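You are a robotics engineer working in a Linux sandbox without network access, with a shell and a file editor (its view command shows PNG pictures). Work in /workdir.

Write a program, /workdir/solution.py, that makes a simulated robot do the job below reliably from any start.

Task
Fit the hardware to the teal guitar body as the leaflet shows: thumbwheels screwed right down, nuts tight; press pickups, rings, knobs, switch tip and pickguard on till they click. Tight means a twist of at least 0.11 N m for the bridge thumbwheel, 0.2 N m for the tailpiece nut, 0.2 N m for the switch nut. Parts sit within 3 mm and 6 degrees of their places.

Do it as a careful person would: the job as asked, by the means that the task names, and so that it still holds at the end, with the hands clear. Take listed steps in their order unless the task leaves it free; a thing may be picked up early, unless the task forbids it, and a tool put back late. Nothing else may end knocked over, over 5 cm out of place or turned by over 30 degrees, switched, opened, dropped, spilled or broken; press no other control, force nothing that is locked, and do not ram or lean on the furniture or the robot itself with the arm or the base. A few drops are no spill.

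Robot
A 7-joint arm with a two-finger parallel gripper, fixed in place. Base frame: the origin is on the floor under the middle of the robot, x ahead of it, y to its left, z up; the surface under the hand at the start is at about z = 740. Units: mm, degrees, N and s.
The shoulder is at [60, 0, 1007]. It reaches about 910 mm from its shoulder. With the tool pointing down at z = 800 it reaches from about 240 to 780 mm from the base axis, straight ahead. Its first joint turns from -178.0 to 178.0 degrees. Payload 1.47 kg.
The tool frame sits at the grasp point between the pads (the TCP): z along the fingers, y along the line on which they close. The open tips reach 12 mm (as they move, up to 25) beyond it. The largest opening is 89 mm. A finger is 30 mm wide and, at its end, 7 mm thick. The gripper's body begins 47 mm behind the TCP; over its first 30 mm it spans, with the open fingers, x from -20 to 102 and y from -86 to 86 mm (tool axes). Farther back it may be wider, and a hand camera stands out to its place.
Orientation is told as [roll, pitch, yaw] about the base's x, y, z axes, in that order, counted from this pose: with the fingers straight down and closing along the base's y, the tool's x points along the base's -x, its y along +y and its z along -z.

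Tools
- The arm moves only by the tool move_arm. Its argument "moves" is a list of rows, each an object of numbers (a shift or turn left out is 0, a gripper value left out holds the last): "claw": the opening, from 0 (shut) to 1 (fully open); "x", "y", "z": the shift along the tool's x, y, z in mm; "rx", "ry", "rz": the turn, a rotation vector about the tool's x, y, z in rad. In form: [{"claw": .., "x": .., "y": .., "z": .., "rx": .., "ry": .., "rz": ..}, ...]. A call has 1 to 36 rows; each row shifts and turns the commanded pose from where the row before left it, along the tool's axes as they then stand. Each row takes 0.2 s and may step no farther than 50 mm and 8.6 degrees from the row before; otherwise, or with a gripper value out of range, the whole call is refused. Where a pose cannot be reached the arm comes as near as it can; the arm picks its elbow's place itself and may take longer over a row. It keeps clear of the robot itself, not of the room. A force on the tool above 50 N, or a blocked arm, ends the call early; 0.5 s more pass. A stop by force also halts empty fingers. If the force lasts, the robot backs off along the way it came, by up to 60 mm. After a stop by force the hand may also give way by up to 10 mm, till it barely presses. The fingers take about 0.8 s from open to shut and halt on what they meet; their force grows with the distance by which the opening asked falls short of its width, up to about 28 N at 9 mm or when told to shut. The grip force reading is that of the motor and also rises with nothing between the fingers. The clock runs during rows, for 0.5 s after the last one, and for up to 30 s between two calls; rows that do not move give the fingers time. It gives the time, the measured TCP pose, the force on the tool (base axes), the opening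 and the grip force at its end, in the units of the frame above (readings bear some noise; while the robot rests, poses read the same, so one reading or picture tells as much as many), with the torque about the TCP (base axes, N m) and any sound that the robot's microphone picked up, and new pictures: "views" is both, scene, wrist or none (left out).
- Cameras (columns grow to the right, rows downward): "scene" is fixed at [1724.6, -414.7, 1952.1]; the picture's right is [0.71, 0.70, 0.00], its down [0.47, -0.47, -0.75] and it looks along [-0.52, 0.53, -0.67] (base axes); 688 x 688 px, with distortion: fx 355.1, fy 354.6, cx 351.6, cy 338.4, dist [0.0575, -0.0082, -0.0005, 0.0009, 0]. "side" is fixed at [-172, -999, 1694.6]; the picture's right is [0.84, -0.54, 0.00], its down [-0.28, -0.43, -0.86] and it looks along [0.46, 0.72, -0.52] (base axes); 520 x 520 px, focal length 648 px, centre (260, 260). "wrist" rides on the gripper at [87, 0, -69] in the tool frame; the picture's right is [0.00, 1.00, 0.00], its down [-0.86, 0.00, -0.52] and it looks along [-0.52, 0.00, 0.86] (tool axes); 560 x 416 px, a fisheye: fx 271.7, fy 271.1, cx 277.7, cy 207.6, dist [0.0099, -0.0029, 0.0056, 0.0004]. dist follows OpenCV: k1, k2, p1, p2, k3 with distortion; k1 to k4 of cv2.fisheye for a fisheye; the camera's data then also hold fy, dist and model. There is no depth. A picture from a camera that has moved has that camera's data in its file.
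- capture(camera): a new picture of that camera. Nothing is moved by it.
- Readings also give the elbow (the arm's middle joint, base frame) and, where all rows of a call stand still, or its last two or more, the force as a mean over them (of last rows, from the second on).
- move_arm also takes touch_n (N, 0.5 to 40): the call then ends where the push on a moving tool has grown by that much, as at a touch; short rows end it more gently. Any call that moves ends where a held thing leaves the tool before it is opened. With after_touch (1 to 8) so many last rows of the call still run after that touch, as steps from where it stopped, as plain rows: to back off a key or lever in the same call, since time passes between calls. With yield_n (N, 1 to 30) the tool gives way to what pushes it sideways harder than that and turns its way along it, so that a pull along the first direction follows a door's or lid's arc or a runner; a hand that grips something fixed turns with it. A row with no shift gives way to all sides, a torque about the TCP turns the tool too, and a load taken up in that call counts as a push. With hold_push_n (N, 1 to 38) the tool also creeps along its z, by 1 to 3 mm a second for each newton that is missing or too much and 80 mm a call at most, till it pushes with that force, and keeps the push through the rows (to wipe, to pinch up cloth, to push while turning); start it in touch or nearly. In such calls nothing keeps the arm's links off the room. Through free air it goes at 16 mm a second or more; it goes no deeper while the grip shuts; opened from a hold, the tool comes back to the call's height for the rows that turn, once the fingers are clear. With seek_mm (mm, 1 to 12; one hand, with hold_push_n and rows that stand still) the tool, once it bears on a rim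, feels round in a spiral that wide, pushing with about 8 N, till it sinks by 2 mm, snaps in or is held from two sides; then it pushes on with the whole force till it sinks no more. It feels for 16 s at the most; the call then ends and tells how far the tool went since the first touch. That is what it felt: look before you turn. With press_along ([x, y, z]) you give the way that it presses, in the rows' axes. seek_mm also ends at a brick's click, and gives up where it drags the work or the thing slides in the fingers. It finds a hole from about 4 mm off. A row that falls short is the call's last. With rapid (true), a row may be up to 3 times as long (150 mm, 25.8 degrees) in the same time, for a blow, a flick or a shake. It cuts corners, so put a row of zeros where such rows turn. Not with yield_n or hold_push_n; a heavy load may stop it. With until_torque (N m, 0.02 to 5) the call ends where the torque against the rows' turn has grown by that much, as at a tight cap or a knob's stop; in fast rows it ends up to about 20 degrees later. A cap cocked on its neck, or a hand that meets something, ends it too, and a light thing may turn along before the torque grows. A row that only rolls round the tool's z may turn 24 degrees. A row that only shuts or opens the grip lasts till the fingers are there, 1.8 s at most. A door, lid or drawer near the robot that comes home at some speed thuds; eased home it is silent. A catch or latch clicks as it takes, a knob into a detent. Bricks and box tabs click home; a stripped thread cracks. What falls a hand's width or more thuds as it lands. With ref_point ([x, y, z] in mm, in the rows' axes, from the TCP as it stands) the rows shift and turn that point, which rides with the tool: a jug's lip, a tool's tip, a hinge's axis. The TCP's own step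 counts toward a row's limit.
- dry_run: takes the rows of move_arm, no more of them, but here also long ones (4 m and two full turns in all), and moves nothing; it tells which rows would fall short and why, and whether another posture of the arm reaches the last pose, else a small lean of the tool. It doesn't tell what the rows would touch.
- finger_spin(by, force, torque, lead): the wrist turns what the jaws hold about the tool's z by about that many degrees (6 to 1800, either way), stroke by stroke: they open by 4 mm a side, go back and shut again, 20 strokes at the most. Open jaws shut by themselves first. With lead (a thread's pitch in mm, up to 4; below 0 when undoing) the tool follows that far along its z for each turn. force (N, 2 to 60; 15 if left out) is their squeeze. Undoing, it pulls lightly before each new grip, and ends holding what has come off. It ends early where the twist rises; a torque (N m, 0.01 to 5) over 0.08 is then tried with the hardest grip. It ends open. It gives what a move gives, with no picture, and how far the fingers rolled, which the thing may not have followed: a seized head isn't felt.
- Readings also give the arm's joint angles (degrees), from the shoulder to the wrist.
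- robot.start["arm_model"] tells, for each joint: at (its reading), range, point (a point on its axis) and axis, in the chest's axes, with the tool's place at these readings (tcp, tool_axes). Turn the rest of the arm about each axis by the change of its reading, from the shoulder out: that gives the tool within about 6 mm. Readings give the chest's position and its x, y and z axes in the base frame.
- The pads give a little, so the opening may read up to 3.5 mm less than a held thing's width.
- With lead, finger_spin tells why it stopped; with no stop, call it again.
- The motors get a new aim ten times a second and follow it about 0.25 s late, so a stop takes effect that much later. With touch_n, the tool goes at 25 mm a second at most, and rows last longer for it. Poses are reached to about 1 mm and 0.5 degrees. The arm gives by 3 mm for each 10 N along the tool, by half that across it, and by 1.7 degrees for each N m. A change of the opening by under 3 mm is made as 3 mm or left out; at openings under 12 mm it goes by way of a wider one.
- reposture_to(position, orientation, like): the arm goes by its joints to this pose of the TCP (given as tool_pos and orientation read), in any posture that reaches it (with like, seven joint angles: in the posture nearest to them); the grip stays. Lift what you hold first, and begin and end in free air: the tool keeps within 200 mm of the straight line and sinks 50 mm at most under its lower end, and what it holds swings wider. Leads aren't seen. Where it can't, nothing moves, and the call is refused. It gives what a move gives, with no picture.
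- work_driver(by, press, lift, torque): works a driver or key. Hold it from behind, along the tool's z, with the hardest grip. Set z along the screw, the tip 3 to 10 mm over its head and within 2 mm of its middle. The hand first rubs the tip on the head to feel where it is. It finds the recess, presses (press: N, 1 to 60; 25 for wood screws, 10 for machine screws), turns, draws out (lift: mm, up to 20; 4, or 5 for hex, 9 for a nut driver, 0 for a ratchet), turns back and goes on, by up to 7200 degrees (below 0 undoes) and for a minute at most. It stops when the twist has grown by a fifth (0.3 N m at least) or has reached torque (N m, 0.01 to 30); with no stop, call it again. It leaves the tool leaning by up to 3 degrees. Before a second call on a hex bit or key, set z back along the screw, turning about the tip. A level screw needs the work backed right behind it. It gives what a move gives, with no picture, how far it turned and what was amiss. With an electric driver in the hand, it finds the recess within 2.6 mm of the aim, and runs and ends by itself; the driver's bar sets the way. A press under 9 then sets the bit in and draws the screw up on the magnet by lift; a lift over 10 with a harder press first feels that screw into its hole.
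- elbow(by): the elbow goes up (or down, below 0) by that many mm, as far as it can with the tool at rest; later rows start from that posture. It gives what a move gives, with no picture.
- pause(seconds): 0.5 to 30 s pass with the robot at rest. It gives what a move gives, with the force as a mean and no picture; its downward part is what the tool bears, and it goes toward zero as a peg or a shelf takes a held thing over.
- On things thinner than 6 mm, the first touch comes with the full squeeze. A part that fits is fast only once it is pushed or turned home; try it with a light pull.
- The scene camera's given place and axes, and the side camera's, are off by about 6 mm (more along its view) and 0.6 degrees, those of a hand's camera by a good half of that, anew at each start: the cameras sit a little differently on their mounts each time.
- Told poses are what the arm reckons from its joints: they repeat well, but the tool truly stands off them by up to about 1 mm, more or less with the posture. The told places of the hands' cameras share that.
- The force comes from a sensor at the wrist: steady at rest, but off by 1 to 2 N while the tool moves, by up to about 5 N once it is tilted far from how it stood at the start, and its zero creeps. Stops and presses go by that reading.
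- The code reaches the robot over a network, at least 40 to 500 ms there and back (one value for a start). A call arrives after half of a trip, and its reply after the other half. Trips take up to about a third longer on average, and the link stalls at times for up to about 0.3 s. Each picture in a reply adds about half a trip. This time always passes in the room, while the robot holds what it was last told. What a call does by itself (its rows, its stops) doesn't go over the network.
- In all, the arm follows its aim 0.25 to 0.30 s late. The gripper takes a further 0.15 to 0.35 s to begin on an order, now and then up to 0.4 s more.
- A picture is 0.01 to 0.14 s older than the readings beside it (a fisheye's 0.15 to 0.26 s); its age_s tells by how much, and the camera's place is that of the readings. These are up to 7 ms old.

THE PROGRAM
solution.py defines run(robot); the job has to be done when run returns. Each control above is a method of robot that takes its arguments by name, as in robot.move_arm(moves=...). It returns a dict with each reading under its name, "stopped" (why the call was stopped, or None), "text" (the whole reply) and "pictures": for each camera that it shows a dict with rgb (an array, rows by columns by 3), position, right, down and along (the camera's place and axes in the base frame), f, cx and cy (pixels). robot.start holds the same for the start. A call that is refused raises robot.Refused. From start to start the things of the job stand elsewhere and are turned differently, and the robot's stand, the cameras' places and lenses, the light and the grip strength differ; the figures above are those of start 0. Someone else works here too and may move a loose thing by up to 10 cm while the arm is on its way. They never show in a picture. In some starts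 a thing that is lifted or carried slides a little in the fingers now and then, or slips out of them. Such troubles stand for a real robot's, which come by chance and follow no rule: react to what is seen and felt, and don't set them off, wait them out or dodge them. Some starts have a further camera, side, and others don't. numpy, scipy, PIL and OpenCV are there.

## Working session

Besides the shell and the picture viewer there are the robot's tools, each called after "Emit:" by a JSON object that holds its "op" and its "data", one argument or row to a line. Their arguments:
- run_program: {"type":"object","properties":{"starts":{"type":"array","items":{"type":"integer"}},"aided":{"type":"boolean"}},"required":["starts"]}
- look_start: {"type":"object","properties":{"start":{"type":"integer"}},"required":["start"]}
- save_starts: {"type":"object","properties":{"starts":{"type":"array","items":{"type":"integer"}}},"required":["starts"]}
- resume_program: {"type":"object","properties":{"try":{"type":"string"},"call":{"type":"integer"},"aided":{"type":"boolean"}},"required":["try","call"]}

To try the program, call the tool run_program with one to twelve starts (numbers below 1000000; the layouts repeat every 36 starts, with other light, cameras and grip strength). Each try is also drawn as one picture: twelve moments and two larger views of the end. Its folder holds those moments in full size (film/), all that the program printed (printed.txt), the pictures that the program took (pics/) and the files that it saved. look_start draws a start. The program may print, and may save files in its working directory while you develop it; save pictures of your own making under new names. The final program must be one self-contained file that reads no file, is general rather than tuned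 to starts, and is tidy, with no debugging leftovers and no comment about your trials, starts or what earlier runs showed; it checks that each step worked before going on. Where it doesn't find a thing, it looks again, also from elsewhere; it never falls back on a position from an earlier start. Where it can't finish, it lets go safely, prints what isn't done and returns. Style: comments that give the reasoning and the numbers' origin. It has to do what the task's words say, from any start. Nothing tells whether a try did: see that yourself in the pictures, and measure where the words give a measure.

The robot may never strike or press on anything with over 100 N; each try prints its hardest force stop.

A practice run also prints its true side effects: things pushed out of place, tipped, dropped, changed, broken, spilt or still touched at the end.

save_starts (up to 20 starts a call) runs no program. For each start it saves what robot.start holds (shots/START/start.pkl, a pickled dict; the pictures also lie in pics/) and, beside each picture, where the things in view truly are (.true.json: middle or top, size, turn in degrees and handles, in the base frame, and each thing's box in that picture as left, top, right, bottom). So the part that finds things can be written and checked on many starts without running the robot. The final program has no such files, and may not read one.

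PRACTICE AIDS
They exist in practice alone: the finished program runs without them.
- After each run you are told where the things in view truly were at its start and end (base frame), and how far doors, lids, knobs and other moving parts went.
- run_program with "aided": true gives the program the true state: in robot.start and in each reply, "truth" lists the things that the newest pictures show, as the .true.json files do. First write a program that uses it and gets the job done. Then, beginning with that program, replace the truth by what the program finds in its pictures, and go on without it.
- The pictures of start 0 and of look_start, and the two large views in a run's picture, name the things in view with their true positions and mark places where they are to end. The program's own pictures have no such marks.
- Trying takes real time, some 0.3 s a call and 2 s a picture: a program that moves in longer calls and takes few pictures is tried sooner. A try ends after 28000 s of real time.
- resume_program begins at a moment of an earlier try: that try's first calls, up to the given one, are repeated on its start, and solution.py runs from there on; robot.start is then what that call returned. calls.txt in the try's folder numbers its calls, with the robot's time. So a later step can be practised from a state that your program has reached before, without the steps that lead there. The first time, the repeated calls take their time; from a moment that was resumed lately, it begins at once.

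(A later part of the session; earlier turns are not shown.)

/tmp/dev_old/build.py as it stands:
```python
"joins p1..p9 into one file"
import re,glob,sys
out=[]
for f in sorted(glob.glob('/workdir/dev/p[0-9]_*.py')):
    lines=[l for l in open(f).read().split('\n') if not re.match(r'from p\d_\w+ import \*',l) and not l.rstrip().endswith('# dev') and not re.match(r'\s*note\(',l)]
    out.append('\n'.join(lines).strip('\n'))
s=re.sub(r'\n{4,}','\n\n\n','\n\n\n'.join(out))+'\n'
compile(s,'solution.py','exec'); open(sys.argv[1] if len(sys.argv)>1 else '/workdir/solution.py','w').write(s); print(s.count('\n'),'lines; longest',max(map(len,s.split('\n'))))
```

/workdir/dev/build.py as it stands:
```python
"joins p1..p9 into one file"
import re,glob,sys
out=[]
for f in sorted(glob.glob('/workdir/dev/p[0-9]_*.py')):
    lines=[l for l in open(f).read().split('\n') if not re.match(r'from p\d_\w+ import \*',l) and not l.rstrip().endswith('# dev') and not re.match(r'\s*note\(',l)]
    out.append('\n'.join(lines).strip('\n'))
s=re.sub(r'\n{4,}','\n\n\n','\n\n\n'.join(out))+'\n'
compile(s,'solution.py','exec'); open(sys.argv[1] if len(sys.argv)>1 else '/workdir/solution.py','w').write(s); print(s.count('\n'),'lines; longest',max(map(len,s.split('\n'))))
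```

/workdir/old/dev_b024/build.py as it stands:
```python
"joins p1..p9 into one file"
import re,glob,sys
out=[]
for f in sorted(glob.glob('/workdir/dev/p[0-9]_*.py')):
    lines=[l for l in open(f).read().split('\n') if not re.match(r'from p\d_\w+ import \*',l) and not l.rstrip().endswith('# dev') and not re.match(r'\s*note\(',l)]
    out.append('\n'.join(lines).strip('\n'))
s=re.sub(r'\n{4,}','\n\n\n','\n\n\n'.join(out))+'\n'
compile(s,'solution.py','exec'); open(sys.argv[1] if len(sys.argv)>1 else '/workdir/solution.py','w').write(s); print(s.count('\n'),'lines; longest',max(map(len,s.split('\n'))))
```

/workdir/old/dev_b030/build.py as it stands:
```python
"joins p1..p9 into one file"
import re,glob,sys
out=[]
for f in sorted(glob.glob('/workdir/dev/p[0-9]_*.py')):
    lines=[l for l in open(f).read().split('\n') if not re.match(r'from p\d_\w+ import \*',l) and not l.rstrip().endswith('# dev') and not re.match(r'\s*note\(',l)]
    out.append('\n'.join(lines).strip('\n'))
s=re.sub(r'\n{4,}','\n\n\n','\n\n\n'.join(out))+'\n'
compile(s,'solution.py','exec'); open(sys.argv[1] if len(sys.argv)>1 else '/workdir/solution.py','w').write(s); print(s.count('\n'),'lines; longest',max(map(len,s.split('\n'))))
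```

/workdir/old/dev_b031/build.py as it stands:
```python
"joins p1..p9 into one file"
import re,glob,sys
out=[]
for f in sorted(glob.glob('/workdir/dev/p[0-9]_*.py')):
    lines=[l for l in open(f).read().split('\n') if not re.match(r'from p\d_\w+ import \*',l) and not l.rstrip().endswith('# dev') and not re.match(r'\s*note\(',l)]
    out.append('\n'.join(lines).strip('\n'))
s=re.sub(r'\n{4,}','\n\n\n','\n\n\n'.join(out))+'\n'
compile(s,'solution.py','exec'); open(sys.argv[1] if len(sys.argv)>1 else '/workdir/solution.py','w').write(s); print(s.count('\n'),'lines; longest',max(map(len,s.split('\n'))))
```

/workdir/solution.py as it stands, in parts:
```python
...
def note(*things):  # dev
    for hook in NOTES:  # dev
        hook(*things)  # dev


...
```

```bash
cd /workdir; cat dev/p3_pic.py; cat dev/p6_grasp.py
```

```text
from p2_shape import *

# ---------------------------------------------------------------- Pictures

# Where the wrist camera is meant to sit on the tool: it looks 31 degrees in from the tool's z.
MOUNT = pose((86.66, 0, -69.38), turn(Y, -31.14) @ np.c_[Y, -X, Z])
COLUMNS = 560


class Eye:
    """What has to be learnt of the wrist camera."""

    def __init__(self):
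        self.told = MOUNT         # where on the tool the robot takes it to sit
        self.mount = MOUNT        # where it truly sits
        self.wood = np.zeros(3)   # the colour that it gives the bench


def log_colour(rgb):
    """Redness, blueness and brightness as logarithms, so that a cast or an exposure only shifts them."""
    r, g, b = np.moveaxis(np.log(rgb + np.float32(4)), -1, 0)
    return np.stack([r - g, b - g, g], -1)


def share(colour, tint):
    """How well a tint, counted from the bench's wood, goes with a colour or with any of several (0 to 1).

    The limits lie between the materials' own tints: against wood, steel, white and black ("plain") are bluer,
    gold and orange less blue, and teal far less red. Shade makes all things redder and less blue, which is taken out.
    """
    red, blue, light = np.moveaxis(tint, -1, 0)
    shade = np.minimum(light, 0)
    warm, cool = red + 0.08 * shade, blue - 0.15 * shade
    if colour == "plain":
        return ramp(cool, 0.12, 0.22) * ramp(red, 0.08 - 0.08 * shade, -0.04 - 0.08 * shade) * ramp(red, -0.7, -0.5)
    if colour == "pale":
        return share("plain", tint) * ramp(light, -2.0, -1.5)
    if colour == "dark":
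        return share("plain", tint) * ramp(light, -0.6, -1.4)
    if colour == "cream":
        return (ramp(cool, 0.03, 0.1) * ramp(cool, 0.36, 0.28) * ramp(warm, 0.04, -0.02)
                * ramp(light, -2.0, -1.5) * ramp(red, -0.7, -0.5))
    if colour == "gold":
        return (ramp(blue - 0.22 * shade + 2 * np.minimum(red, 0), -0.2, -0.35)
                * ramp(warm, 0.32, 0.22) * ramp(red, -0.5, -0.4))
    if colour == "orange":
        return ramp(cool, -0.2, -0.4) * ramp(warm, 0.15, 0.25)
    if colour == "teal":
        return ramp(red, -0.5, -0.8)
    if colour == "felt":
        return ramp(warm, 0.02, 0.1) * ramp(warm, 0.7, 0.6) * ramp(cool, 0.12, 0.22)
    if colour == "wood":
        return (ramp(np.abs(blue - 0.22 * shade), 0.2 - 0.06 * shade, 0.12 - 0.06 * shade)
                * ramp(np.abs(red + 0.11 * shade), 0.13, 0.08))
    return np.minimum(sum(share(c, tint) for c in colour.split()), 1)


def sample(image, pixels):
    """An image's values at any array of pixel positions (OpenCV takes them only as a rectangle of limited width)."""
    flat = pixels.reshape(-1, 2).astype(np.float32)
    count = len(flat)
    out = cv2.remap(image, np.resize(flat, (count // 1024 + 1, 1024, 2)), None, cv2.INTER_LINEAR,
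                    borderMode=cv2.BORDER_REPLICATE)
    return out.reshape((-1,) + image.shape[2:])[:count].reshape(pixels.shape[:-1] + image.shape[2:])


class Picture:
    """A picture of the wrist camera, with its told place and the opening of the fingers at the time."""

    def __init__(self, data, width, eye):
        axes = Rotation.from_matrix(np.c_[data["right"], data["down"], data["along"]]).as_matrix()
        self.place = pose(data["position"], axes)
        self.eye, self.width, self.rgb = eye, width, data["rgb"]
        self.focal = np.array([data["f"], data["fy"]])
        self.centre = np.array([data["cx"], data["cy"]])
        self.dist = data["dist"]

    @property
    def tool(self):
        return self.place @ inv(self.eye.told)

    @property
    def camera(self):
        return self.tool @ self.eye.mount

    def soft(self):
        """The picture with its grain evened out: the root makes the noise alike in dark and bright parts."""
        return cv2.GaussianBlur(np.sqrt(self.rgb.astype(np.float32) + 6), (0, 0), 0.6)

    def tint(self):
        """Log colour against the bench's wood; the lit wood in this very picture sets the exposure."""
        rgb = self.soft ** 2 - 6
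        tint = log_colour(rgb) - self.eye.wood
        # Red burns out first in bright light. From white over wood to orange it rises by half of what blue falls,
        # which tells the least that it can be there.
        least = np.minimum(-0.5 * tint[..., 1], 0.2)
        tint[..., 0] += ramp(rgb[..., 0], 240, 250) * np.maximum(least - tint[..., 0], 0)
        few = tint[::4, ::4].reshape(-1, 3)
        wood = few[(np.abs(few[:, 0]) < 0.06) & (np.abs(few[:, 1]) < 0.09) & (few[:, 2] > -1), 2]
        return (tint - (0, 0, np.percentile(wood, 70) if len(wood) > 200 else 0)).astype(np.float32)

    def directions(self):
        """Edge direction at each pixel as a complex number of twice the angle; it averages to 0 on clutter."""
        g = cv2.Sobel(self.soft, -1, 1, 0, scale=1 / 8) + 1j * cv2.Sobel(self.soft, -1, 0, 1, scale=1 / 8)
        field = (g * g).sum(2) / ((np.abs(g) ** 2).sum(2) + 0.45 ** 2)   # slopes under 0.45 are mostly noise
        return ndimage.gaussian_filter(field.astype(np.complex64), 1.0)

    def project(self, points):
        """Pixels of points in the base frame, by OpenCV's fisheye model."""
        q = apply(inv(self.camera), points)
        r = np.maximum(np.hypot(q[..., 0], q[..., 1]), 1e-9)
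        t = np.arctan2(r, q[..., 2])
        k, t2 = self.dist, t * t
        bent = t * (1 + t2 * (k[0] + t2 * (k[1] + t2 * (k[2] + t2 * k[3]))))
        return self.centre + self.focal * q[..., :2] * (bent / r)[..., None]

    def clear(self, points, pixels):
        """Whether points show: inside the lens's circle, above the gripper's body (row 360) and not behind a finger."""
        u, v = pixels[..., 0], pixels[..., 1]
        ok = (u > 6) & (u < COLUMNS - 7) & (v > 6) & (v < 360) & (np.hypot(u - 278, v - 208) < 285)
        ok[ok] = ~finger_shape(round(self.width)).hides(apply(inv(self.tool), points[ok]), self.eye.mount[:3, 3], 0.6)
        return ok


# quality: the share of a shape's visible edges that the pictures bear out. Mere clutter gives about 0.25,
# the thing itself 0.5 to 0.8. evidence: the length of edge that is borne out beyond what clutter gives.
Fit = collections.namedtuple("Fit", "T quality evidence")
LIKELY, SURE = 0.42, 0.5


def edge_terms(pic, shape, T, reach, others):
    """Looks for each visible edge sample of a shape across its direction, up to `reach` pixels away.

    Returns the samples, the pixels that each moves across per mm of x, y and z, how far off its edge is found,
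    how clear that edge is, and the sample's weight by its length; or None if no sample shows.
    """
    eye = pic.camera[:3, 3]
    index = shape.seen_from(apply(inv(T), eye))
    points, spans = apply(T, shape.points[index]), shape.spans[index] @ T[:3, :3].T
    pixels = pic.project(points)
    keep = pic.clear(points, pixels)
    for other, where in others:
        keep[keep] = ~other.hides(apply(inv(where), points[keep]), apply(inv(where), eye))
    if not keep.any():
        return None
    points, spans, pixels = points[keep], spans[keep], pixels[keep]
    slope = (pic.project(points[:, None] + 0.1 * np.eye(3)) - pixels[:, None]) / 0.1
    along = np.einsum("ni,nij->nj", spans, slope)
    length = np.linalg.norm(along, axis=1)
    normal = unit(along)[:, ::-1] * (1, -1)
    # A profile across the edge in half pixels, averaged along it against the grain.
    offsets = np.arange(-reach - 1.5, reach + 1.51, 0.5)
    smear = unit(along) * np.clip(length, 2, 6)[:, None]
    grid = (pixels[:, None, None] + offsets[None, :, None, None] * normal[:, None, None]
            + np.array([-0.4, 0, 0.4])[None, None, :, None] * smear[:, None, None])
    profile = sample(pic.soft, grid).mean(2)
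    strength = np.linalg.norm(profile[:, 3:] - profile[:, :-3], axis=2) / 1.5
    offsets = offsets[:-3] + 0.75
    # Of its peaks a strong and near one is taken, and placed between the samples by a parabola.
    mid = strength[:, 1:-1]
    peak = (mid >= strength[:, :-2]) & (mid > strength[:, 2:])
    merit = peak * mid / (mid + 1.0) * np.exp(-0.5 * (offsets[1:-1] / (0.7 * reach)) ** 2)
    best = merit.argmax(1) + 1
    a, b, c = (strength[np.arange(len(best)), best + k] for k in (-1, 0, 1))
    miss = offsets[best] + 0.25 * np.clip((a - c) / np.minimum(a - 2 * b + c, -1e-6), -2, 2)
    clearness = (merit.max(1) > 0) * b * b / (b * b + 0.35 ** 2)
    return points, np.einsum("nij,nj->ni", slope, normal), miss, clearness, np.minimum(length, 5) / 3


def stiffness(sigma, axes=np.eye(3)):
    """Inverse covariance of a pose that is known to sigma: mm along, and degrees about, three axes."""
    both = block_diag(axes, axes)
    return both / np.r_[sigma[:3], np.radians(sigma[3:])] ** 2 @ both.T


def fit(pics, shape, T, reaches, sigma, axes=np.eye(3), others=(), eye=None):
    """Gauss-Newton fit of a shape's pose to the edges in the pictures, with one round for each reach (pixels).

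    The pose is known beforehand to sigma; `others` are (shape, pose) of things that may hide it. With an eye,
    the camera's mount is fitted as well: the robot tells it only to about 4 mm and 0.5 degrees.
    """
    prior, hold = T, stiffness(sigma, axes)
    if eye:
        hold = block_diag(hold, stiffness((4, 4, 4, 0.5, 0.5, 0.5)))
    for reach in reaches:
        terms = []
        for pic in pics:
            edges = edge_terms(pic, shape, T, reach, others)
            if edges:
                points, pull = edges[:2]
                rows = np.c_[pull, np.cross(points - T[:3, 3], pull)]
                if eye:
                    R = pic.tool[:3, :3]
                    rows = np.c_[rows, -pull @ R, -np.cross(points - pic.camera[:3, 3], pull) @ R]
                terms.append((rows, *edges[2:]))
        if not terms:
            return Fit(T, 0.0, 0.0)
        J, miss, clearness, size = map(np.concatenate, zip(*terms))
        back = np.r_[nudge_between(T, prior), nudge_between(eye.mount, MOUNT) if eye else ()]
        step = np.zeros(J.shape[1])
        for scale in (0.6, 0.45, 0.3, 0.3):
            # Edges that don't agree with the rest count less and less.
            w = clearness * size / (1 + ((miss - J @ step) / (scale * reach)) ** 2) ** 2
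            step = np.linalg.solve((J.T * w) @ J + hold, (J.T * w) @ miss + hold @ back)
        T = nudged(T, step[:6])
        if eye:
            eye.mount = nudged(eye.mount, step[6:])
    quality = (clearness * size * np.exp(-0.5 * ((miss - J @ step) / 0.8) ** 2)).sum() / size.sum()
    return Fit(T, quality, (quality - 0.25) * size.sum())
from p5_arm import *

# ---------------------------------------------------------------- Grasps

SIDES = np.arange(-14, 14.1, 1.0)   # shifts of a grasp along the tool's x that are tried: half a finger's width


def hand_room(T, width, play, points):
    """For each of the SIDES, how far the hand at T must draw back (0 or below) to clear the points.

    The fingers come in `play` mm wider than the width, and shut to it.
    """
    x, y, z = apply(inv(T), points).T
    shut, wide = width / 2, min(width + play, WIDEST) / 2
    y, tip, room = np.abs(y), max(finger_reach(2 * shut), finger_reach(2 * wide)), np.zeros(len(SIDES))
    # Fingertips, their ribs, two pairs of links, the body, and the camera and wrist, each with a margin.
    # Only the open links span the told 172 mm; the body itself is some 105 mm wide.
    flank = max(wide + 44, 60)
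    for x0, x1, y0, y1, front in ((-16, 16, shut - 0.5, wide + 8, tip + 1), (-12, 12, shut, wide + 14.5, tip - 15),
                                  (-19, 19, -1, wide + 28, tip - 33), (-23, 23, -1, wide + 44, -25),
                                  (-24, 106, -1, flank, -42), (-50, 125, -1, flank, -74)):
        near = (y > y0) & (y < y1) & (z < front) & (x > x0 + SIDES[0]) & (x < x1 + SIDES[-1])
        across = x[near] - SIDES[:, None]
        room = np.minimum(room, np.where((across > x0) & (across < x1), z[near] - front, 0).min(1, initial=0))
    return room


def hand_fits(T, width, play, points):
    return hand_room(T, width, play, points)[len(SIDES) // 2] == 0


class Grasp:
    """A way to hold a part: the tool's pose G in the part's frame, and points on the two faces that the pads may take."""

    def __init__(self, G, width, faces, handicap=0.0, play=0.0):
        self.G, self.width, self.faces, self.handicap, self.play = G, width, faces, handicap, play

    def room(self, P, points, play):
        """The hand's room with the part at P."""
        return hand_room(P @ self.G, self.width, play, points)

    def holds(self, sides=0.0, room=0.0):
        """The bite, which is how deep the part reaches in between both pads, and a cost that prefers a deep, central hold."""
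        x, _, z = np.moveaxis(apply(inv(self.G), self.faces), -1, 0)
        x, z = x - np.reshape(sides, (-1, 1, 1)), z - np.reshape(room, (-1, 1, 1))
        depth = np.minimum(finger_reach(self.width) - z, 15 - np.abs(x))
        bite, on = np.maximum(depth.max(2).min(1), 0.01), (depth > 0) + 1e-9
        x_on, z_on = (np.average(a, (1, 2), on) for a in (x, z))
        return bite, 6 / bite + (np.hypot(x_on - x.mean((1, 2)), z_on - z.mean((1, 2))) + 0.5 * np.abs(x_on)) / 20

    @property
    def bite(self):
        return self.holds()[0][0]

    def best(self, room, play):
        """The best of the shifted and drawn back grasps, its bite and its cost."""
        bite, cost = self.holds(SIDES, room)
        k = cost.argmin()
        return Grasp(self.G @ pose((SIDES[k], 0, room[k])), self.width, self.faces, self.handicap, play), bite[k], cost[k]

    def slant(self, *poses):
        """The cost of leaning the hand, with the part at each of the poses; past 77 degrees the wrist would come too low."""
        leans = [np.degrees(np.arccos(np.clip(-P[2, :3] @ self.G[:3, 2], -1, 1))) for P in poses]
        return self.handicap + sum((lean / 40) ** 2 if lean < 77 else np.inf for lean in leans)


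def grasps(kind, P, leans):
    """All ways to turn the hand to a part that lies at P, each as deep as is of use.

    The hand may lean about the closing line, and take a long part off its middle. On the thin plates, whose edges
    are as good as lines, it may also cant about their length; that adds reach.
    """
    up = P[:3, :3].T @ Z
    cants = (0, -5, 5, -10, 10, -13, 13) if kind in STILTS else (0,)
    for rank, (axis, width, low, high) in enumerate(HOLDS[kind]):
        low, high = np.array(low, float), np.array(high, float)
        lines = [np.linspace(a, b, min(int(b - a) + 1, 44 if b - a > 40 else 12)) for a, b in zip(low, high)]
        plane = np.stack(np.meshgrid(*lines), -1).reshape(-1, 3)
        if axis is None:
            level = unit(np.cross(Z, up)) if abs(up[2]) < 0.995 else X
            closings = [turn(Z, a) @ level for a in range(0, 360, 15)]
        else:
            closings = [axis, -axis]
        slides = [s for s in (0, -20, 20, -40, 40, -60, 60) if abs(s) <= high[0] - 10 or s == 0]
        # The closing line has to be roughly level, and the fingers have to come from above.
        for closing in (c for c in closings if abs(c @ up) < 0.6):
            faces = np.array([plane + closing * width / 2, plane - closing * width / 2])
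            straight = -Z if abs(closing[2]) < 0.5 else Y
            for lean, cant in itertools.product(leans, cants):
                R = turn(X, cant) @ np.c_[np.cross(closing, straight), closing, straight] @ turn(Y, lean)
                for slide in slides if R[:, 2] @ up < -0.28 else ():
                    centre = (low + high) / 2 + slide * X
                    near = faces[:, np.abs((plane - centre) @ R[:, 0]) < 15]
                    depth = min(((near - centre) @ R[:, 2]).max() + 2, 14)
                    G = pose(centre + (depth - finger_reach(width)) * R[:, 2], R)
                    yield Grasp(G, width, faces, (abs(cant) + rank) / 5)
```

```bash
cd /workdir; cp -r dev old/dev_b032; python dev/build.py; grep -c "truth\|note(" solution.py; python -c "
import importlib.util,sys
s=importlib.util.spec_from_file_location('s','solution.py'); m=importlib.util.module_from_spec(s); s.loader.exec_module(m); print('ok', m.run)"; python -m pyflakes solution.py 2>&1 | head
```

```text
2003 lines; longest 128
0
ok <function run at 0x7fafaa70aca0>
python3.13: No module named pyflakes
```

Emit:
{"op": "run_program", "data": {
  "starts": [2028,2029,2030,2031,2032,2033,2034,2035,2036,2037,2038,2039]
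}}

```text
start 2028: the program ran to its end; ended at 2440 s after 1001 calls; force stops 0; side effects: none; picture: runs/032_start2028/film.png
truly, at the start (base frame, mm): guitar body middle [609.0, 23.0, 777.0], turned -90.0 degrees; guitar bridge middle [633.0, 405.0, 755.0], turned 0.0 degrees; tailpiece middle [670.0, 404.0, 756.0], turned 2.0 degrees; control plate middle [718.0, 365.0, 757.0], turned -90.0 degrees; bridge thumbwheel middle [545.0, 472.0, 749.0], turned -131.0 degrees; bridge thumbwheel middle [485.0, 365.0, 752.0], turned -90.0 degrees; tailpiece nut middle [593.0, 475.0, 748.0], turned 126.0 degrees; tailpiece nut middle [591.0, 338.0, 754.0], turned 20.0 degrees; neck pickup middle [389.0, -288.0, 753.0], turned 164.0 degrees; middle pickup middle [512.0, -255.0, 761.0], turned -90.0 degrees; bridge pickup middle [503.0, -335.0, 761.0], turned -19.0 degrees; pickup ring middle [612.0, -280.0, 752.0], turned -90.0 degrees; pickup ring middle [612.0, -370.0, 752.0], turned -90.0 degrees; switch nut middle [485.0, 303.0, 752.0], turned -90.0 degrees; switch tip middle [532.0, 270.0, 754.0], turned -168.0 degrees; dome knob middle [417.0, 433.0, 749.0], turned 168.0 degrees
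truly, at the end (base frame, mm): guitar body middle [609.0, 23.0, 777.0], turned -90.0 degrees; guitar bridge middle [614.0, 99.0, 802.0], turned 90.0 degrees; tailpiece middle [612.0, 148.0, 795.0], turned -90.0 degrees; control plate middle [519.0, 75.0, 785.0], turned -90.0 degrees; bridge thumbwheel middle [651.0, 99.0, 791.0], turned 36.0 degrees; bridge thumbwheel middle [577.0, 99.0, 791.0], turned 18.0 degrees; tailpiece nut middle [654.0, 149.0, 800.0], turned 134.0 degrees; tailpiece nut middle [572.0, 149.0, 800.0], turned 10.0 degrees; neck pickup middle [614.0, -63.0, 786.0], turned -90.0 degrees; middle pickup middle [614.0, -6.0, 786.0], turned 90.0 degrees; bridge pickup middle [614.0, 51.0, 785.0], turned -90.0 degrees; pickup ring middle [614.0, 51.0, 789.0], turned 90.0 degrees; pickup ring middle [614.0, -63.0, 789.0], turned 90.0 degrees; switch nut middle [485.0, 303.0, 752.0], turned -90.0 degrees; switch tip middle [532.0, 270.0, 754.0], turned -167.0 degrees; dome knob middle [417.0, 433.0, 749.0], turned 168.0 degrees
Stopped: no loose switch nut is found.
Not fitted: switch nut, knob, knob, knob, switch tip, pickguard.

start 2029: the program ran to its end; ended at 2364 s after 1099 calls; force stops 0; side effects: none; picture: runs/032_start2029/film.png
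truly, at the start (base frame, mm): guitar body middle [659.0, -77.0, 777.0], turned -90.0 degrees; guitar bridge middle [683.0, 305.0, 755.0], turned 0.0 degrees; tailpiece middle [720.0, 230.0, 756.0], turned 0.0 degrees; control plate middle [768.0, 265.0, 757.0], turned -90.0 degrees; bridge thumbwheel middle [535.0, 327.0, 752.0], turned -90.0 degrees; bridge thumbwheel middle [535.0, 265.0, 752.0], turned -90.0 degrees; tailpiece nut middle [561.0, 375.0, 748.0], turned 179.0 degrees; tailpiece nut middle [641.0, 265.0, 754.0], turned -90.0 degrees; neck pickup middle [439.0, -458.0, 753.0], turned -171.0 degrees; middle pickup middle [578.0, -323.0, 757.0], turned 90.0 degrees; bridge pickup middle [494.0, -330.0, 759.0], turned -124.0 degrees; pickup ring middle [662.0, -380.0, 752.0], turned -90.0 degrees; pickup ring middle [662.0, -470.0, 752.0], turned -90.0 degrees; switch nut middle [511.0, 166.0, 751.0], turned -4.0 degrees; switch tip middle [686.0, 221.0, 754.0], turned 135.0 degrees; dome knob middle [462.0, 344.0, 749.0], turned -147.0 degrees
truly, at the end (base frame, mm): guitar body middle [658.0, -78.0, 777.0], turned -90.0 degrees; guitar bridge middle [664.0, -2.0, 802.0], turned -90.0 degrees; tailpiece middle [663.0, 47.0, 795.0], turned 90.0 degrees; control plate middle [568.0, -27.0, 785.0], turned -90.0 degrees; bridge thumbwheel middle [700.0, -2.0, 791.0], turned 119.0 degrees; bridge thumbwheel middle [626.0, -2.0, 791.0], turned 119.0 degrees; tailpiece nut middle [704.0, 48.0, 800.0], turned 59.0 degrees; tailpiece nut middle [622.0, 48.0, 800.0], turned 174.0 degrees; neck pickup middle [663.0, -164.0, 786.0], turned 90.0 degrees; middle pickup middle [663.0, -107.0, 786.0], turned 90.0 degrees; bridge pickup middle [663.0, -50.0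, 785.0], turned -90.0 degrees; pickup ring middle [663.0, -50.0, 789.0], turned -90.0 degrees; pickup ring middle [663.0, -164.0, 789.0], turned -90.0 degrees; switch nut middle [569.0, -90.0, 791.0], turned 23.0 degrees; switch tip middle [569.0, -90.0, 812.0], turned 73.0 degrees; dome knob middle [569.0, 2.0, 800.0], turned 110.0 degrees
All the hardware is fitted.

start 2030: the program ran to its end; ended at 2772 s after 1090 calls; force stops 0; side effects: none; picture: runs/032_start2030/film.png
truly, at the start (base frame, mm): guitar body middle [652.0, -35.0, 777.0], turned -86.0 degrees; guitar bridge middle [694.0, 303.0, 755.0], turned -173.0 degrees; tailpiece middle [734.0, 285.0, 756.0], turned 2.0 degrees; control plate middle [780.0, 322.0, 757.0], turned -88.0 degrees; bridge thumbwheel middle [547.0, 388.0, 752.0], turned 27.0 degrees; bridge thumbwheel middle [548.0, 314.0, 752.0], turned -88.0 degrees; tailpiece nut middle [637.0, 396.0, 754.0], turned -89.0 degrees; tailpiece nut middle [653.0, 318.0, 754.0], turned -88.0 degrees; neck pickup middle [374.0, -335.0, 753.0], turned -76.0 degrees; middle pickup middle [488.0, -324.0, 753.0], turned -180.0 degrees; bridge pickup middle [580.0, -375.0, 761.0], turned 168.0 degrees; pickup ring middle [662.0, -330.0, 752.0], turned -90.0 degrees; pickup ring middle [662.0, -420.0, 752.0], turned -90.0 degrees; switch nut middle [527.0, 241.0, 752.0], turned 163.0 degrees; switch tip middle [612.0, 219.0, 754.0], turned -108.0 degrees; dome knob middle [492.0, 410.0, 749.0], turned -72.0 degrees
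truly, at the end (base frame, mm): guitar body middle [652.0, -36.0, 777.0], turned -86.0 degrees; guitar bridge middle [652.0, 40.0, 802.0], turned -86.0 degrees; tailpiece middle [647.0, 89.0, 795.0], turned -86.0 degrees; control plate middle [560.0, 9.0, 785.0], turned -87.0 degrees; bridge thumbwheel middle [615.0, 38.0, 791.0], turned -119.0 degrees; bridge thumbwheel middle [689.0, 43.0, 791.0], turned 125.0 degrees; tailpiece nut middle [689.0, 93.0, 800.0], turned -132.0 degrees; tailpiece nut middle [607.0, 88.0, 800.0], turned -125.0 degrees; neck pickup middle [663.0, -121.0, 786.0], turned -86.0 degrees; middle pickup middle [659.0, -64.0, 786.0], turned 94.0 degrees; bridge pickup middle [655.0, -7.0, 785.0], turned 93.0 degrees; pickup ring middle [655.0, -7.0, 789.0], turned -87.0 degrees; pickup ring middle [663.0, -121.0, 789.0], turned -87.0 degrees; switch nut middle [564.0, -54.0, 791.0], turned 114.0 degrees; switch tip middle [564.0, -54.0, 811.0], turned 62.0 degrees; dome knob middle [555.0, 78.0, 800.0], turned -72.0 degrees
the thumbwheel is no longer where it was; trying again
All the hardware is fitted.

start 2031: the program ran to its end; ended at 2663 s after 1136 calls; force stops 0; side effects: none; picture: runs/032_start2031/film.png
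truly, at the start (base frame, mm): guitar body middle [653.0, -13.0, 777.0], turned -92.0 degrees; guitar bridge middle [749.0, 430.0, 747.0], turned 98.0 degrees; tailpiece middle [528.0, 426.0, 748.0], turned 90.0 degrees; control plate middle [768.0, 315.0, 757.0], turned -90.0 degrees; bridge thumbwheel middle [535.0, 377.0, 752.0], turned -90.0 degrees; bridge thumbwheel middle [535.0, 315.0, 752.0], turned -90.0 degrees; tailpiece nut middle [641.0, 377.0, 754.0], turned -90.0 degrees; tailpiece nut middle [641.0, 315.0, 754.0], turned -90.0 degrees; neck pickup middle [448.0, -463.0, 753.0], turned -148.0 degrees; middle pickup middle [560.0, -286.0, 757.0], turned 78.0 degrees; bridge pickup middle [562.0, -365.0, 761.0], turned -90.0 degrees; pickup ring middle [662.0, -330.0, 752.0], turned -90.0 degrees; pickup ring middle [662.0, -420.0, 752.0], turned -90.0 degrees; switch nut middle [500.0, 248.0, 749.0], turned 11.0 degrees; switch tip middle [634.0, 414.0, 754.0], turned 77.0 degrees; dome knob middle [476.0, 356.0, 749.0], turned 33.0 degrees
truly, at the end (base frame, mm): guitar body middle [650.0, -14.0, 777.0], turned -93.0 degrees; guitar bridge middle [659.0, 62.0, 802.0], turned -93.0 degrees; tailpiece middle [660.0, 110.0, 795.0], turned -93.0 degrees; control plate middle [563.0, 43.0, 785.0], turned -94.0 degrees; bridge thumbwheel middle [621.0, 63.0, 791.0], turned 12.0 degrees; bridge thumbwheel middle [695.0, 59.0, 791.0], turned -96.0 degrees; tailpiece nut middle [702.0, 109.0, 800.0], turned 170.0 degrees; tailpiece nut middle [620.0, 114.0, 800.0], turned -89.0 degrees; neck pickup middle [650.0, -100.0, 786.0], turned -93.0 degrees; middle pickup middle [653.0, -43.0, 786.0], turned 87.0 degrees; bridge pickup middle [656.0, 14.0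, 785.0], turned 87.0 degrees; pickup ring middle [656.0, 14.0, 789.0], turned -92.0 degrees; pickup ring middle [650.0, -100.0, 789.0], turned 86.0 degrees; switch nut middle [560.0, -21.0, 791.0], turned 86.0 degrees; switch tip middle [560.0, -21.0, 812.0], turned 67.0 degrees; dome knob middle [567.0, 111.0, 800.0], turned -25.0 degrees
All the hardware is fitted.

start 2032: the program ran to its end; ended at 3167 s after 1452 calls; force stops 0; side effects: none; picture: runs/032_start2032/film.png
truly, at the start (base frame, mm): guitar body middle [659.0, -77.0, 777.0], turned -90.0 degrees; guitar bridge middle [707.0, 347.0, 755.0], turned 36.0 degrees; tailpiece middle [720.0, 230.0, 756.0], turned 0.0 degrees; control plate middle [768.0, 265.0, 757.0], turned -90.0 degrees; bridge thumbwheel middle [535.0, 327.0, 752.0], turned -90.0 degrees; bridge thumbwheel middle [535.0, 265.0, 752.0], turned -90.0 degrees; tailpiece nut middle [641.0, 327.0, 754.0], turned -90.0 degrees; tailpiece nut middle [641.0, 265.0, 754.0], turned -90.0 degrees; neck pickup middle [494.0, -526.0, 758.0], turned 4.0 degrees; middle pickup middle [604.0, -384.0, 757.0], turned -166.0 degrees; bridge pickup middle [519.0, -438.0, 761.0], turned -14.0 degrees; pickup ring middle [427.0, -334.0, 744.0], turned 10.0 degrees; pickup ring middle [662.0, -352.0, 752.0], turned -2.0 degrees; switch nut middle [502.0, 197.0, 749.0], turned -63.0 degrees; switch tip middle [685.0, 156.0, 749.0], turned -79.0 degrees; dome knob middle [516.0, 374.0, 753.0], turned 68.0 degrees
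truly, at the end (base frame, mm): guitar body middle [659.0, -78.0, 777.0], turned -90.0 degrees; guitar bridge middle [664.0, -1.0, 802.0], turned -90.0 degrees; tailpiece middle [662.0, 47.0, 795.0], turned -90.0 degrees; control plate middle [569.0, -27.0, 785.0], turned -91.0 degrees; bridge thumbwheel middle [700.0, -2.0, 791.0], turned -90.0 degrees; bridge thumbwheel middle [626.0, -2.0, 791.0], turned -94.0 degrees; tailpiece nut middle [704.0, 49.0, 800.0], turned -133.0 degrees; tailpiece nut middle [622.0, 48.0, 800.0], turned -143.0 degrees; neck pickup middle [664.0, -164.0, 786.0], turned 90.0 degrees; middle pickup middle [663.0, -107.0, 786.0], turned 90.0 degrees; bridge pickup middle [663.0, -50.0, 786.0], turned -89.0 degrees; pickup ring middle [664.0, -164.0, 789.0], turned -90.0 degrees; pickup ring middle [663.0, -50.0, 789.0], turned -90.0 degrees; switch nut middle [569.0, -90.0, 791.0], turned 88.0 degrees; switch tip middle [569.0, -90.0, 812.0], turned 34.0 degrees; dome knob middle [569.0, 2.0, 800.0], turned -80.0 degrees
the bridge doesn't go on; trying again
the knob is no longer where it was; trying again
the fingers didn't close on the switch tip's sides; trying again
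All the hardware is fitted.

start 2033: the program ran to its end; ended at 2306 s after 1078 calls; force stops 0; side effects: none; picture: runs/032_start2033/film.png
truly, at the start (base frame, mm): guitar body middle [600.0, -23.0, 777.0], turned -92.0 degrees; guitar bridge middle [633.0, 355.0, 755.0], turned 0.0 degrees; tailpiece middle [670.0, 280.0, 756.0], turned 0.0 degrees; control plate middle [718.0, 315.0, 757.0], turned -90.0 degrees; bridge thumbwheel middle [485.0, 377.0, 752.0], turned -90.0 degrees; bridge thumbwheel middle [485.0, 315.0, 752.0], turned -90.0 degrees; tailpiece nut middle [591.0, 377.0, 754.0], turned -90.0 degrees; tailpiece nut middle [591.0, 315.0, 754.0], turned -90.0 degrees; neck pickup middle [398.0, -412.0, 753.0], turned 139.0 degrees; middle pickup middle [464.0, -279.0, 757.0], turned 132.0 degrees; bridge pickup middle [512.0, -365.0, 761.0], turned -90.0 degrees; pickup ring middle [578.0, -285.0, 752.0], turned -51.0 degrees; pickup ring middle [612.0, -420.0, 752.0], turned -90.0 degrees; switch nut middle [485.0, 253.0, 752.0], turned -90.0 degrees; switch tip middle [599.0, 435.0, 746.0], turned -106.0 degrees; dome knob middle [542.0, 425.0, 753.0], turned -79.0 degrees
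truly, at the end (base frame, mm): guitar body middle [599.0, -23.0, 777.0], turned -92.0 degrees; guitar bridge middle [608.0, 52.0, 802.0], turned 88.0 degrees; tailpiece middle [608.0, 101.0, 795.0], turned -92.0 degrees; control plate middle [512.0, 31.0, 785.0], turned -93.0 degrees; bridge thumbwheel middle [570.0, 54.0, 791.0], turned 15.0 degrees; bridge thumbwheel middle [644.0, 51.0, 791.0], turned 117.0 degrees; tailpiece nut middle [650.0, 101.0, 800.0], turned 117.0 degrees; tailpiece nut middle [568.0, 104.0, 800.0], turned -47.0 degrees; neck pickup middle [601.0, -109.0, 786.0], turned -92.0 degrees; middle pickup middle [603.0, -53.0, 786.0], turned -92.0 degrees; bridge pickup middle [605.0, 4.0, 786.0], turned -93.0 degrees; pickup ring middle [605.0, 4.0, 789.0], turned 88.0 degrees; pickup ring middle [601.0, -109.0, 789.0], turned 87.0 degrees; switch nut middle [510.0, -32.0, 791.0], turned -115.0 degrees; switch tip middle [510.0, -32.0, 811.0], turned -27.0 degrees; dome knob middle [512.0, 20.0, 800.0], turned 121.0 degrees
All the hardware is fitted.

start 2034: the program ran to its end; ended at 2897 s after 1226 calls; force stops 0; side effects: none; picture: runs/032_start2034/film.png
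truly, at the start (base frame, mm): guitar body middle [609.0, 73.0, 777.0], turned -90.0 degrees; guitar bridge middle [633.0, 455.0, 755.0], turned 0.0 degrees; tailpiece middle [670.0, 380.0, 756.0], turned 0.0 degrees; control plate middle [718.0, 415.0, 757.0], turned -90.0 degrees; bridge thumbwheel middle [485.0, 477.0, 752.0], turned -90.0 degrees; bridge thumbwheel middle [485.0, 415.0, 752.0], turned -90.0 degrees; tailpiece nut middle [575.0, 521.0, 751.0], turned -25.0 degrees; tailpiece nut middle [591.0, 415.0, 754.0], turned -90.0 degrees; neck pickup middle [360.0, -360.0, 753.0], turned 101.0 degrees; middle pickup middle [438.0, -186.0, 754.0], turned 180.0 degrees; bridge pickup middle [494.0, -256.0, 761.0], turned 93.0 degrees; pickup ring middle [611.0, -184.0, 752.0], turned 110.0 degrees; pickup ring middle [612.0, -320.0, 752.0], turned -90.0 degrees; switch nut middle [472.0, 307.0, 749.0], turned 128.0 degrees; switch tip middle [641.0, 363.0, 754.0], turned 75.0 degrees; dome knob middle [526.0, 454.0, 757.0], turned 144.0 degrees
truly, at the end (base frame, mm): guitar body middle [609.0, 73.0, 777.0], turned -90.0 degrees; guitar bridge middle [615.0, 149.0, 802.0], turned 90.0 degrees; tailpiece middle [613.0, 198.0, 795.0], turned 90.0 degrees; control plate middle [521.0, 124.0, 785.0], turned -90.0 degrees; bridge thumbwheel middle [577.0, 149.0, 791.0], turned -136.0 degrees; bridge thumbwheel middle [651.0, 149.0, 791.0], turned -137.0 degrees; tailpiece nut middle [573.0, 199.0, 800.0], turned 155.0 degrees; tailpiece nut middle [655.0, 199.0, 800.0], turned 145.0 degrees; neck pickup middle [614.0, -13.0, 786.0], turned -90.0 degrees; middle pickup middle [614.0, 44.0, 786.0], turned 90.0 degrees; bridge pickup middle [614.0, 101.0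, 785.0], turned -90.0 degrees; pickup ring middle [614.0, -13.0, 789.0], turned -90.0 degrees; pickup ring middle [614.0, 101.0, 789.0], turned -90.0 degrees; switch nut middle [520.0, 61.0, 791.0], turned 50.0 degrees; switch tip middle [520.0, 61.0, 812.0], turned 63.0 degrees; dome knob middle [520.0, 153.0, 800.0], turned -168.0 degrees
the tailpiece is no longer where it was; trying again
All the hardware is fitted.

start 2035: the program ran to its end; ended at 3626 s after 1658 calls; force stops 2, the hardest at 51 N; side effects: none; picture: runs/032_start2035/film.png
truly, at the start (base frame, mm): guitar body middle [659.0, -77.0, 777.0], turned -90.0 degrees; guitar bridge middle [683.0, 305.0, 755.0], turned 0.0 degrees; tailpiece middle [720.0, 230.0, 756.0], turned 0.0 degrees; control plate middle [768.0, 265.0, 757.0], turned -90.0 degrees; bridge thumbwheel middle [578.0, 370.0, 750.0], turned -145.0 degrees; bridge thumbwheel middle [535.0, 265.0, 752.0], turned -90.0 degrees; tailpiece nut middle [641.0, 327.0, 754.0], turned -90.0 degrees; tailpiece nut middle [683.0, 203.0, 754.0], turned -97.0 degrees; neck pickup middle [390.0, -477.0, 753.0], turned -132.0 degrees; middle pickup middle [567.0, -395.0, 757.0], turned 130.0 degrees; bridge pickup middle [472.0, -321.0, 753.0], turned 154.0 degrees; pickup ring middle [659.0, -361.0, 752.0], turned -30.0 degrees; pickup ring middle [662.0, -470.0, 752.0], turned -90.0 degrees; switch nut middle [517.0, 173.0, 752.0], turned -179.0 degrees; switch tip middle [641.0, 203.0, 758.0], turned -90.0 degrees; dome knob middle [599.0, 316.0, 757.0], turned 76.0 degrees
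truly, at the end (base frame, mm): guitar body middle [660.0, -77.0, 777.0], turned -90.0 degrees; guitar bridge middle [666.0, -1.0, 802.0], turned 90.0 degrees; tailpiece middle [664.0, 48.0, 795.0], turned 90.0 degrees; control plate middle [571.0, -26.0, 785.0], turned -91.0 degrees; bridge thumbwheel middle [702.0, -2.0, 791.0], turned 17.0 degrees; bridge thumbwheel middle [628.0, -1.0, 791.0], turned -84.0 degrees; tailpiece nut middle [624.0, 49.0, 800.0], turned -45.0 degrees; tailpiece nut middle [706.0, 48.0, 800.0], turned -143.0 degrees; neck pickup middle [664.0, -163.0, 786.0], turned 90.0 degrees; middle pickup middle [664.0, -106.0, 786.0], turned 90.0 degrees; bridge pickup middle [664.0, -49.0, 786.0], turned -90.0 degrees; pickup ring middle [664.0, -49.0, 789.0], turned -89.0 degrees; pickup ring middle [664.0, -163.0, 789.0], turned -90.0 degrees; switch nut middle [570.0, -89.0, 791.0], turned -33.0 degrees; switch tip middle [570.0, -89.0, 811.0], turned -91.0 degrees; dome knob middle [571.0, 3.0, 800.0], turned 32.0 degrees
the tailpiece nut is no longer where it was; trying again
the ring doesn't go on; trying again
the knob doesn't click; trying again
the knob doesn't come to stand upright; trying again
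the knob doesn't come to stand upright; trying again
All the hardware is fitted.

start 2036: the program ran to its end; ended at 2593 s after 1241 calls; force stops 1, the hardest at 50 N; side effects: none; picture: runs/032_start2036/film.png
truly, at the start (base frame, mm): guitar body middle [617.0, -24.0, 777.0], turned -90.0 degrees; guitar bridge middle [633.0, 355.0, 755.0], turned 0.0 degrees; tailpiece middle [670.0, 280.0, 756.0], turned 0.0 degrees; control plate middle [718.0, 315.0, 757.0], turned -90.0 degrees; bridge thumbwheel middle [485.0, 377.0, 752.0], turned -90.0 degrees; bridge thumbwheel middle [485.0, 315.0, 752.0], turned -90.0 degrees; tailpiece nut middle [577.0, 421.0, 751.0], turned -104.0 degrees; tailpiece nut middle [591.0, 315.0, 754.0], turned -90.0 degrees; neck pickup middle [512.0, -437.0, 761.0], turned -90.0 degrees; middle pickup middle [450.0, -257.0, 754.0], turned 73.0 degrees; bridge pickup middle [421.0, -357.0, 753.0], turned 167.0 degrees; pickup ring middle [573.0, -318.0, 752.0], turned -146.0 degrees; pickup ring middle [612.0, -420.0, 752.0], turned -90.0 degrees; switch nut middle [485.0, 253.0, 752.0], turned -90.0 degrees; switch tip middle [585.0, 207.0, 746.0], turned -98.0 degrees; dome knob middle [530.0, 434.0, 751.0], turned -179.0 degrees
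truly, at the end (base frame, mm): guitar body middle [616.0, -25.0, 777.0], turned -89.0 degrees; guitar bridge middle [620.0, 51.0, 802.0], turned 90.0 degrees; tailpiece middle [618.0, 101.0, 795.0], turned 91.0 degrees; control plate middle [526.0, 25.0, 785.0], turned -90.0 degrees; bridge thumbwheel middle [582.0, 51.0, 791.0], turned 172.0 degrees; bridge thumbwheel middle [656.0, 52.0, 791.0], turned 118.0 degrees; tailpiece nut middle [578.0, 101.0, 800.0], turned 52.0 degrees; tailpiece nut middle [660.0, 102.0, 800.0], turned 122.0 degrees; neck pickup middle [621.0, -111.0, 786.0], turned 91.0 degrees; middle pickup middle [621.0, -54.0, 786.0], turned -89.0 degrees; bridge pickup middle [620.0, 3.0, 786.0], turned -89.0 degrees; pickup ring middle [620.0, 3.0, 789.0], turned -89.0 degrees; pickup ring middle [621.0, -111.0, 789.0], turned 91.0 degrees; switch nut middle [526.0, -38.0, 791.0], turned -91.0 degrees; switch tip middle [526.0, -38.0, 812.0], turned 122.0 degrees; dome knob middle [526.0, 14.0, 800.0], turned 170.0 degrees
the part slipped out of the fingers; trying again
All the hardware is fitted.

start 2037: the program ran to its end; ended at 2542 s after 1140 calls; force stops 0; side effects: none; picture: runs/032_start2037/film.png
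truly, at the start (base frame, mm): guitar body middle [659.0, -77.0, 777.0], turned -90.0 degrees; guitar bridge middle [683.0, 305.0, 755.0], turned 0.0 degrees; tailpiece middle [685.0, 188.0, 756.0], turned -163.0 degrees; control plate middle [768.0, 265.0, 757.0], turned -90.0 degrees; bridge thumbwheel middle [535.0, 327.0, 752.0], turned -90.0 degrees; bridge thumbwheel middle [535.0, 265.0, 752.0], turned -90.0 degrees; tailpiece nut middle [641.0, 327.0, 754.0], turned -90.0 degrees; tailpiece nut middle [641.0, 265.0, 754.0], turned -90.0 degrees; neck pickup middle [496.0, -505.0, 759.0], turned -92.0 degrees; middle pickup middle [471.0, -301.0, 749.0], turned 129.0 degrees; bridge pickup middle [485.0, -413.0, 758.0], turned -126.0 degrees; pickup ring middle [662.0, -380.0, 752.0], turned -90.0 degrees; pickup ring middle [662.0, -470.0, 752.0], turned -90.0 degrees; switch nut middle [485.0, 145.0, 744.0], turned 108.0 degrees; switch tip middle [715.0, 307.0, 754.0], turned 173.0 degrees; dome knob middle [415.0, 343.0, 749.0], turned -24.0 degrees
truly, at the end (base frame, mm): guitar body middle [659.0, -78.0, 777.0], turned -90.0 degrees; guitar bridge middle [664.0, -1.0, 802.0], turned -91.0 degrees; tailpiece middle [664.0, 47.0, 795.0], turned -90.0 degrees; control plate middle [570.0, -27.0, 785.0], turned -91.0 degrees; bridge thumbwheel middle [701.0, -2.0, 791.0], turned 119.0 degrees; bridge thumbwheel middle [627.0, -2.0, 791.0], turned -144.0 degrees; tailpiece nut middle [705.0, 48.0, 800.0], turned 167.0 degrees; tailpiece nut middle [623.0, 48.0, 800.0], turned -94.0 degrees; neck pickup middle [664.0, -164.0, 786.0], turned -90.0 degrees; middle pickup middle [664.0, -107.0, 786.0], turned 90.0 degrees; bridge pickup middle [664.0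, -50.0, 785.0], turned -90.0 degrees; pickup ring middle [664.0, -50.0, 789.0], turned -91.0 degrees; pickup ring middle [664.0, -164.0, 789.0], turned 91.0 degrees; switch nut middle [570.0, -90.0, 791.0], turned 98.0 degrees; switch tip middle [570.0, -90.0, 812.0], turned 75.0 degrees; dome knob middle [570.0, 2.0, 800.0], turned -179.0 degrees
the ring doesn't go on; trying again
All the hardware is fitted.

start 2038: the program ran to its end; ended at 2739 s after 1174 calls; force stops 0; side effects: none; picture: runs/032_start2038/film.png
truly, at the start (base frame, mm): guitar body middle [609.0, -27.0, 777.0], turned -90.0 degrees; guitar bridge middle [633.0, 355.0, 755.0], turned 0.0 degrees; tailpiece middle [669.0, 239.0, 756.0], turned -179.0 degrees; control plate middle [718.0, 315.0, 757.0], turned -90.0 degrees; bridge thumbwheel middle [485.0, 377.0, 752.0], turned -90.0 degrees; bridge thumbwheel middle [485.0, 315.0, 752.0], turned -90.0 degrees; tailpiece nut middle [620.0, 426.0, 748.0], turned -12.0 degrees; tailpiece nut middle [579.0, 252.0, 755.0], turned -158.0 degrees; neck pickup middle [512.0, -437.0, 761.0], turned -90.0 degrees; middle pickup middle [559.0, -256.0, 749.0], turned -90.0 degrees; bridge pickup middle [428.0, -376.0, 753.0], turned -171.0 degrees; pickup ring middle [612.0, -330.0, 752.0], turned -90.0 degrees; pickup ring middle [612.0, -420.0, 752.0], turned -90.0 degrees; switch nut middle [526.0, 204.0, 749.0], turned 54.0 degrees; switch tip middle [666.0, 321.0, 754.0], turned -177.0 degrees; dome knob middle [367.0, 399.0, 749.0], turned 69.0 degrees
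truly, at the end (base frame, mm): guitar body middle [608.0, -27.0, 777.0], turned -90.0 degrees; guitar bridge middle [613.0, 49.0, 802.0], turned -90.0 degrees; tailpiece middle [611.0, 98.0, 795.0], turned 90.0 degrees; control plate middle [519.0, 25.0, 785.0], turned -90.0 degrees; bridge thumbwheel middle [575.0, 49.0, 791.0], turned 15.0 degrees; bridge thumbwheel middle [649.0, 49.0, 791.0], turned 15.0 degrees; tailpiece nut middle [653.0, 99.0, 800.0], turned -123.0 degrees; tailpiece nut middle [571.0, 98.0, 800.0], turned -64.0 degrees; neck pickup middle [614.0, -113.0, 785.0], turned 91.0 degrees; middle pickup middle [613.0, -56.0, 786.0], turned 91.0 degrees; bridge pickup middle [613.0, 1.0, 786.0], turned -90.0 degrees; pickup ring middle [613.0, 1.0, 789.0], turned -90.0 degrees; pickup ring middle [614.0, -113.0, 789.0], turned 90.0 degrees; switch nut middle [519.0, -40.0, 791.0], turned 54.0 degrees; switch tip middle [519.0, -40.0, 812.0], turned 65.0 degrees; dome knob middle [519.0, 12.0, 800.0], turned -33.0 degrees
the part slipped out of the fingers; trying again
All the hardware is fitted.

start 2039: the program ran to its end; ended at 2639 s after 1251 calls; force stops 0; side effects: none; picture: runs/032_start2039/film.png
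truly, at the start (base frame, mm): guitar body middle [659.0, 23.0, 777.0], turned -90.0 degrees; guitar bridge middle [699.0, 454.0, 755.0], turned 160.0 degrees; tailpiece middle [720.0, 330.0, 756.0], turned 0.0 degrees; control plate middle [768.0, 365.0, 757.0], turned -90.0 degrees; bridge thumbwheel middle [535.0, 427.0, 752.0], turned -90.0 degrees; bridge thumbwheel middle [535.0, 365.0, 752.0], turned -90.0 degrees; tailpiece nut middle [641.0, 427.0, 754.0], turned -90.0 degrees; tailpiece nut middle [641.0, 365.0, 754.0], turned -90.0 degrees; neck pickup middle [481.0, -389.0, 758.0], turned -143.0 degrees; middle pickup middle [562.0, -255.0, 761.0], turned -90.0 degrees; bridge pickup middle [562.0, -315.0, 761.0], turned -90.0 degrees; pickup ring middle [396.0, -240.0, 744.0], turned -137.0 degrees; pickup ring middle [641.0, -326.0, 752.0], turned -172.0 degrees; switch nut middle [516.0, 322.0, 752.0], turned -31.0 degrees; switch tip middle [670.0, 254.0, 746.0], turned 126.0 degrees; dome knob middle [600.0, 459.0, 757.0], turned -162.0 degrees
truly, at the end (base frame, mm): guitar body middle [659.0, 23.0, 777.0], turned -90.0 degrees; guitar bridge middle [664.0, 99.0, 802.0], turned 90.0 degrees; tailpiece middle [662.0, 148.0, 795.0], turned -90.0 degrees; control plate middle [569.0, 74.0, 785.0], turned -89.0 degrees; bridge thumbwheel middle [700.0, 99.0, 791.0], turned -87.0 degrees; bridge thumbwheel middle [626.0, 99.0, 791.0], turned 15.0 degrees; tailpiece nut middle [622.0, 149.0, 800.0], turned -135.0 degrees; tailpiece nut middle [704.0, 149.0, 800.0], turned -87.0 degrees; neck pickup middle [664.0, -63.0, 786.0], turned -90.0 degrees; middle pickup middle [664.0, -6.0, 786.0], turned 90.0 degrees; bridge pickup middle [664.0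, 51.0, 786.0], turned -90.0 degrees; pickup ring middle [664.0, -63.0, 789.0], turned -90.0 degrees; pickup ring middle [664.0, 51.0, 789.0], turned -90.0 degrees; switch nut middle [570.0, 11.0, 791.0], turned -35.0 degrees; switch tip middle [570.0, 11.0, 811.0], turned -105.0 degrees; dome knob middle [569.0, 143.0, 800.0], turned -106.0 degrees
the bridge pickup is no longer where it was; trying again
the part slipped out of the fingers; trying again
All the hardware is fitted.
```

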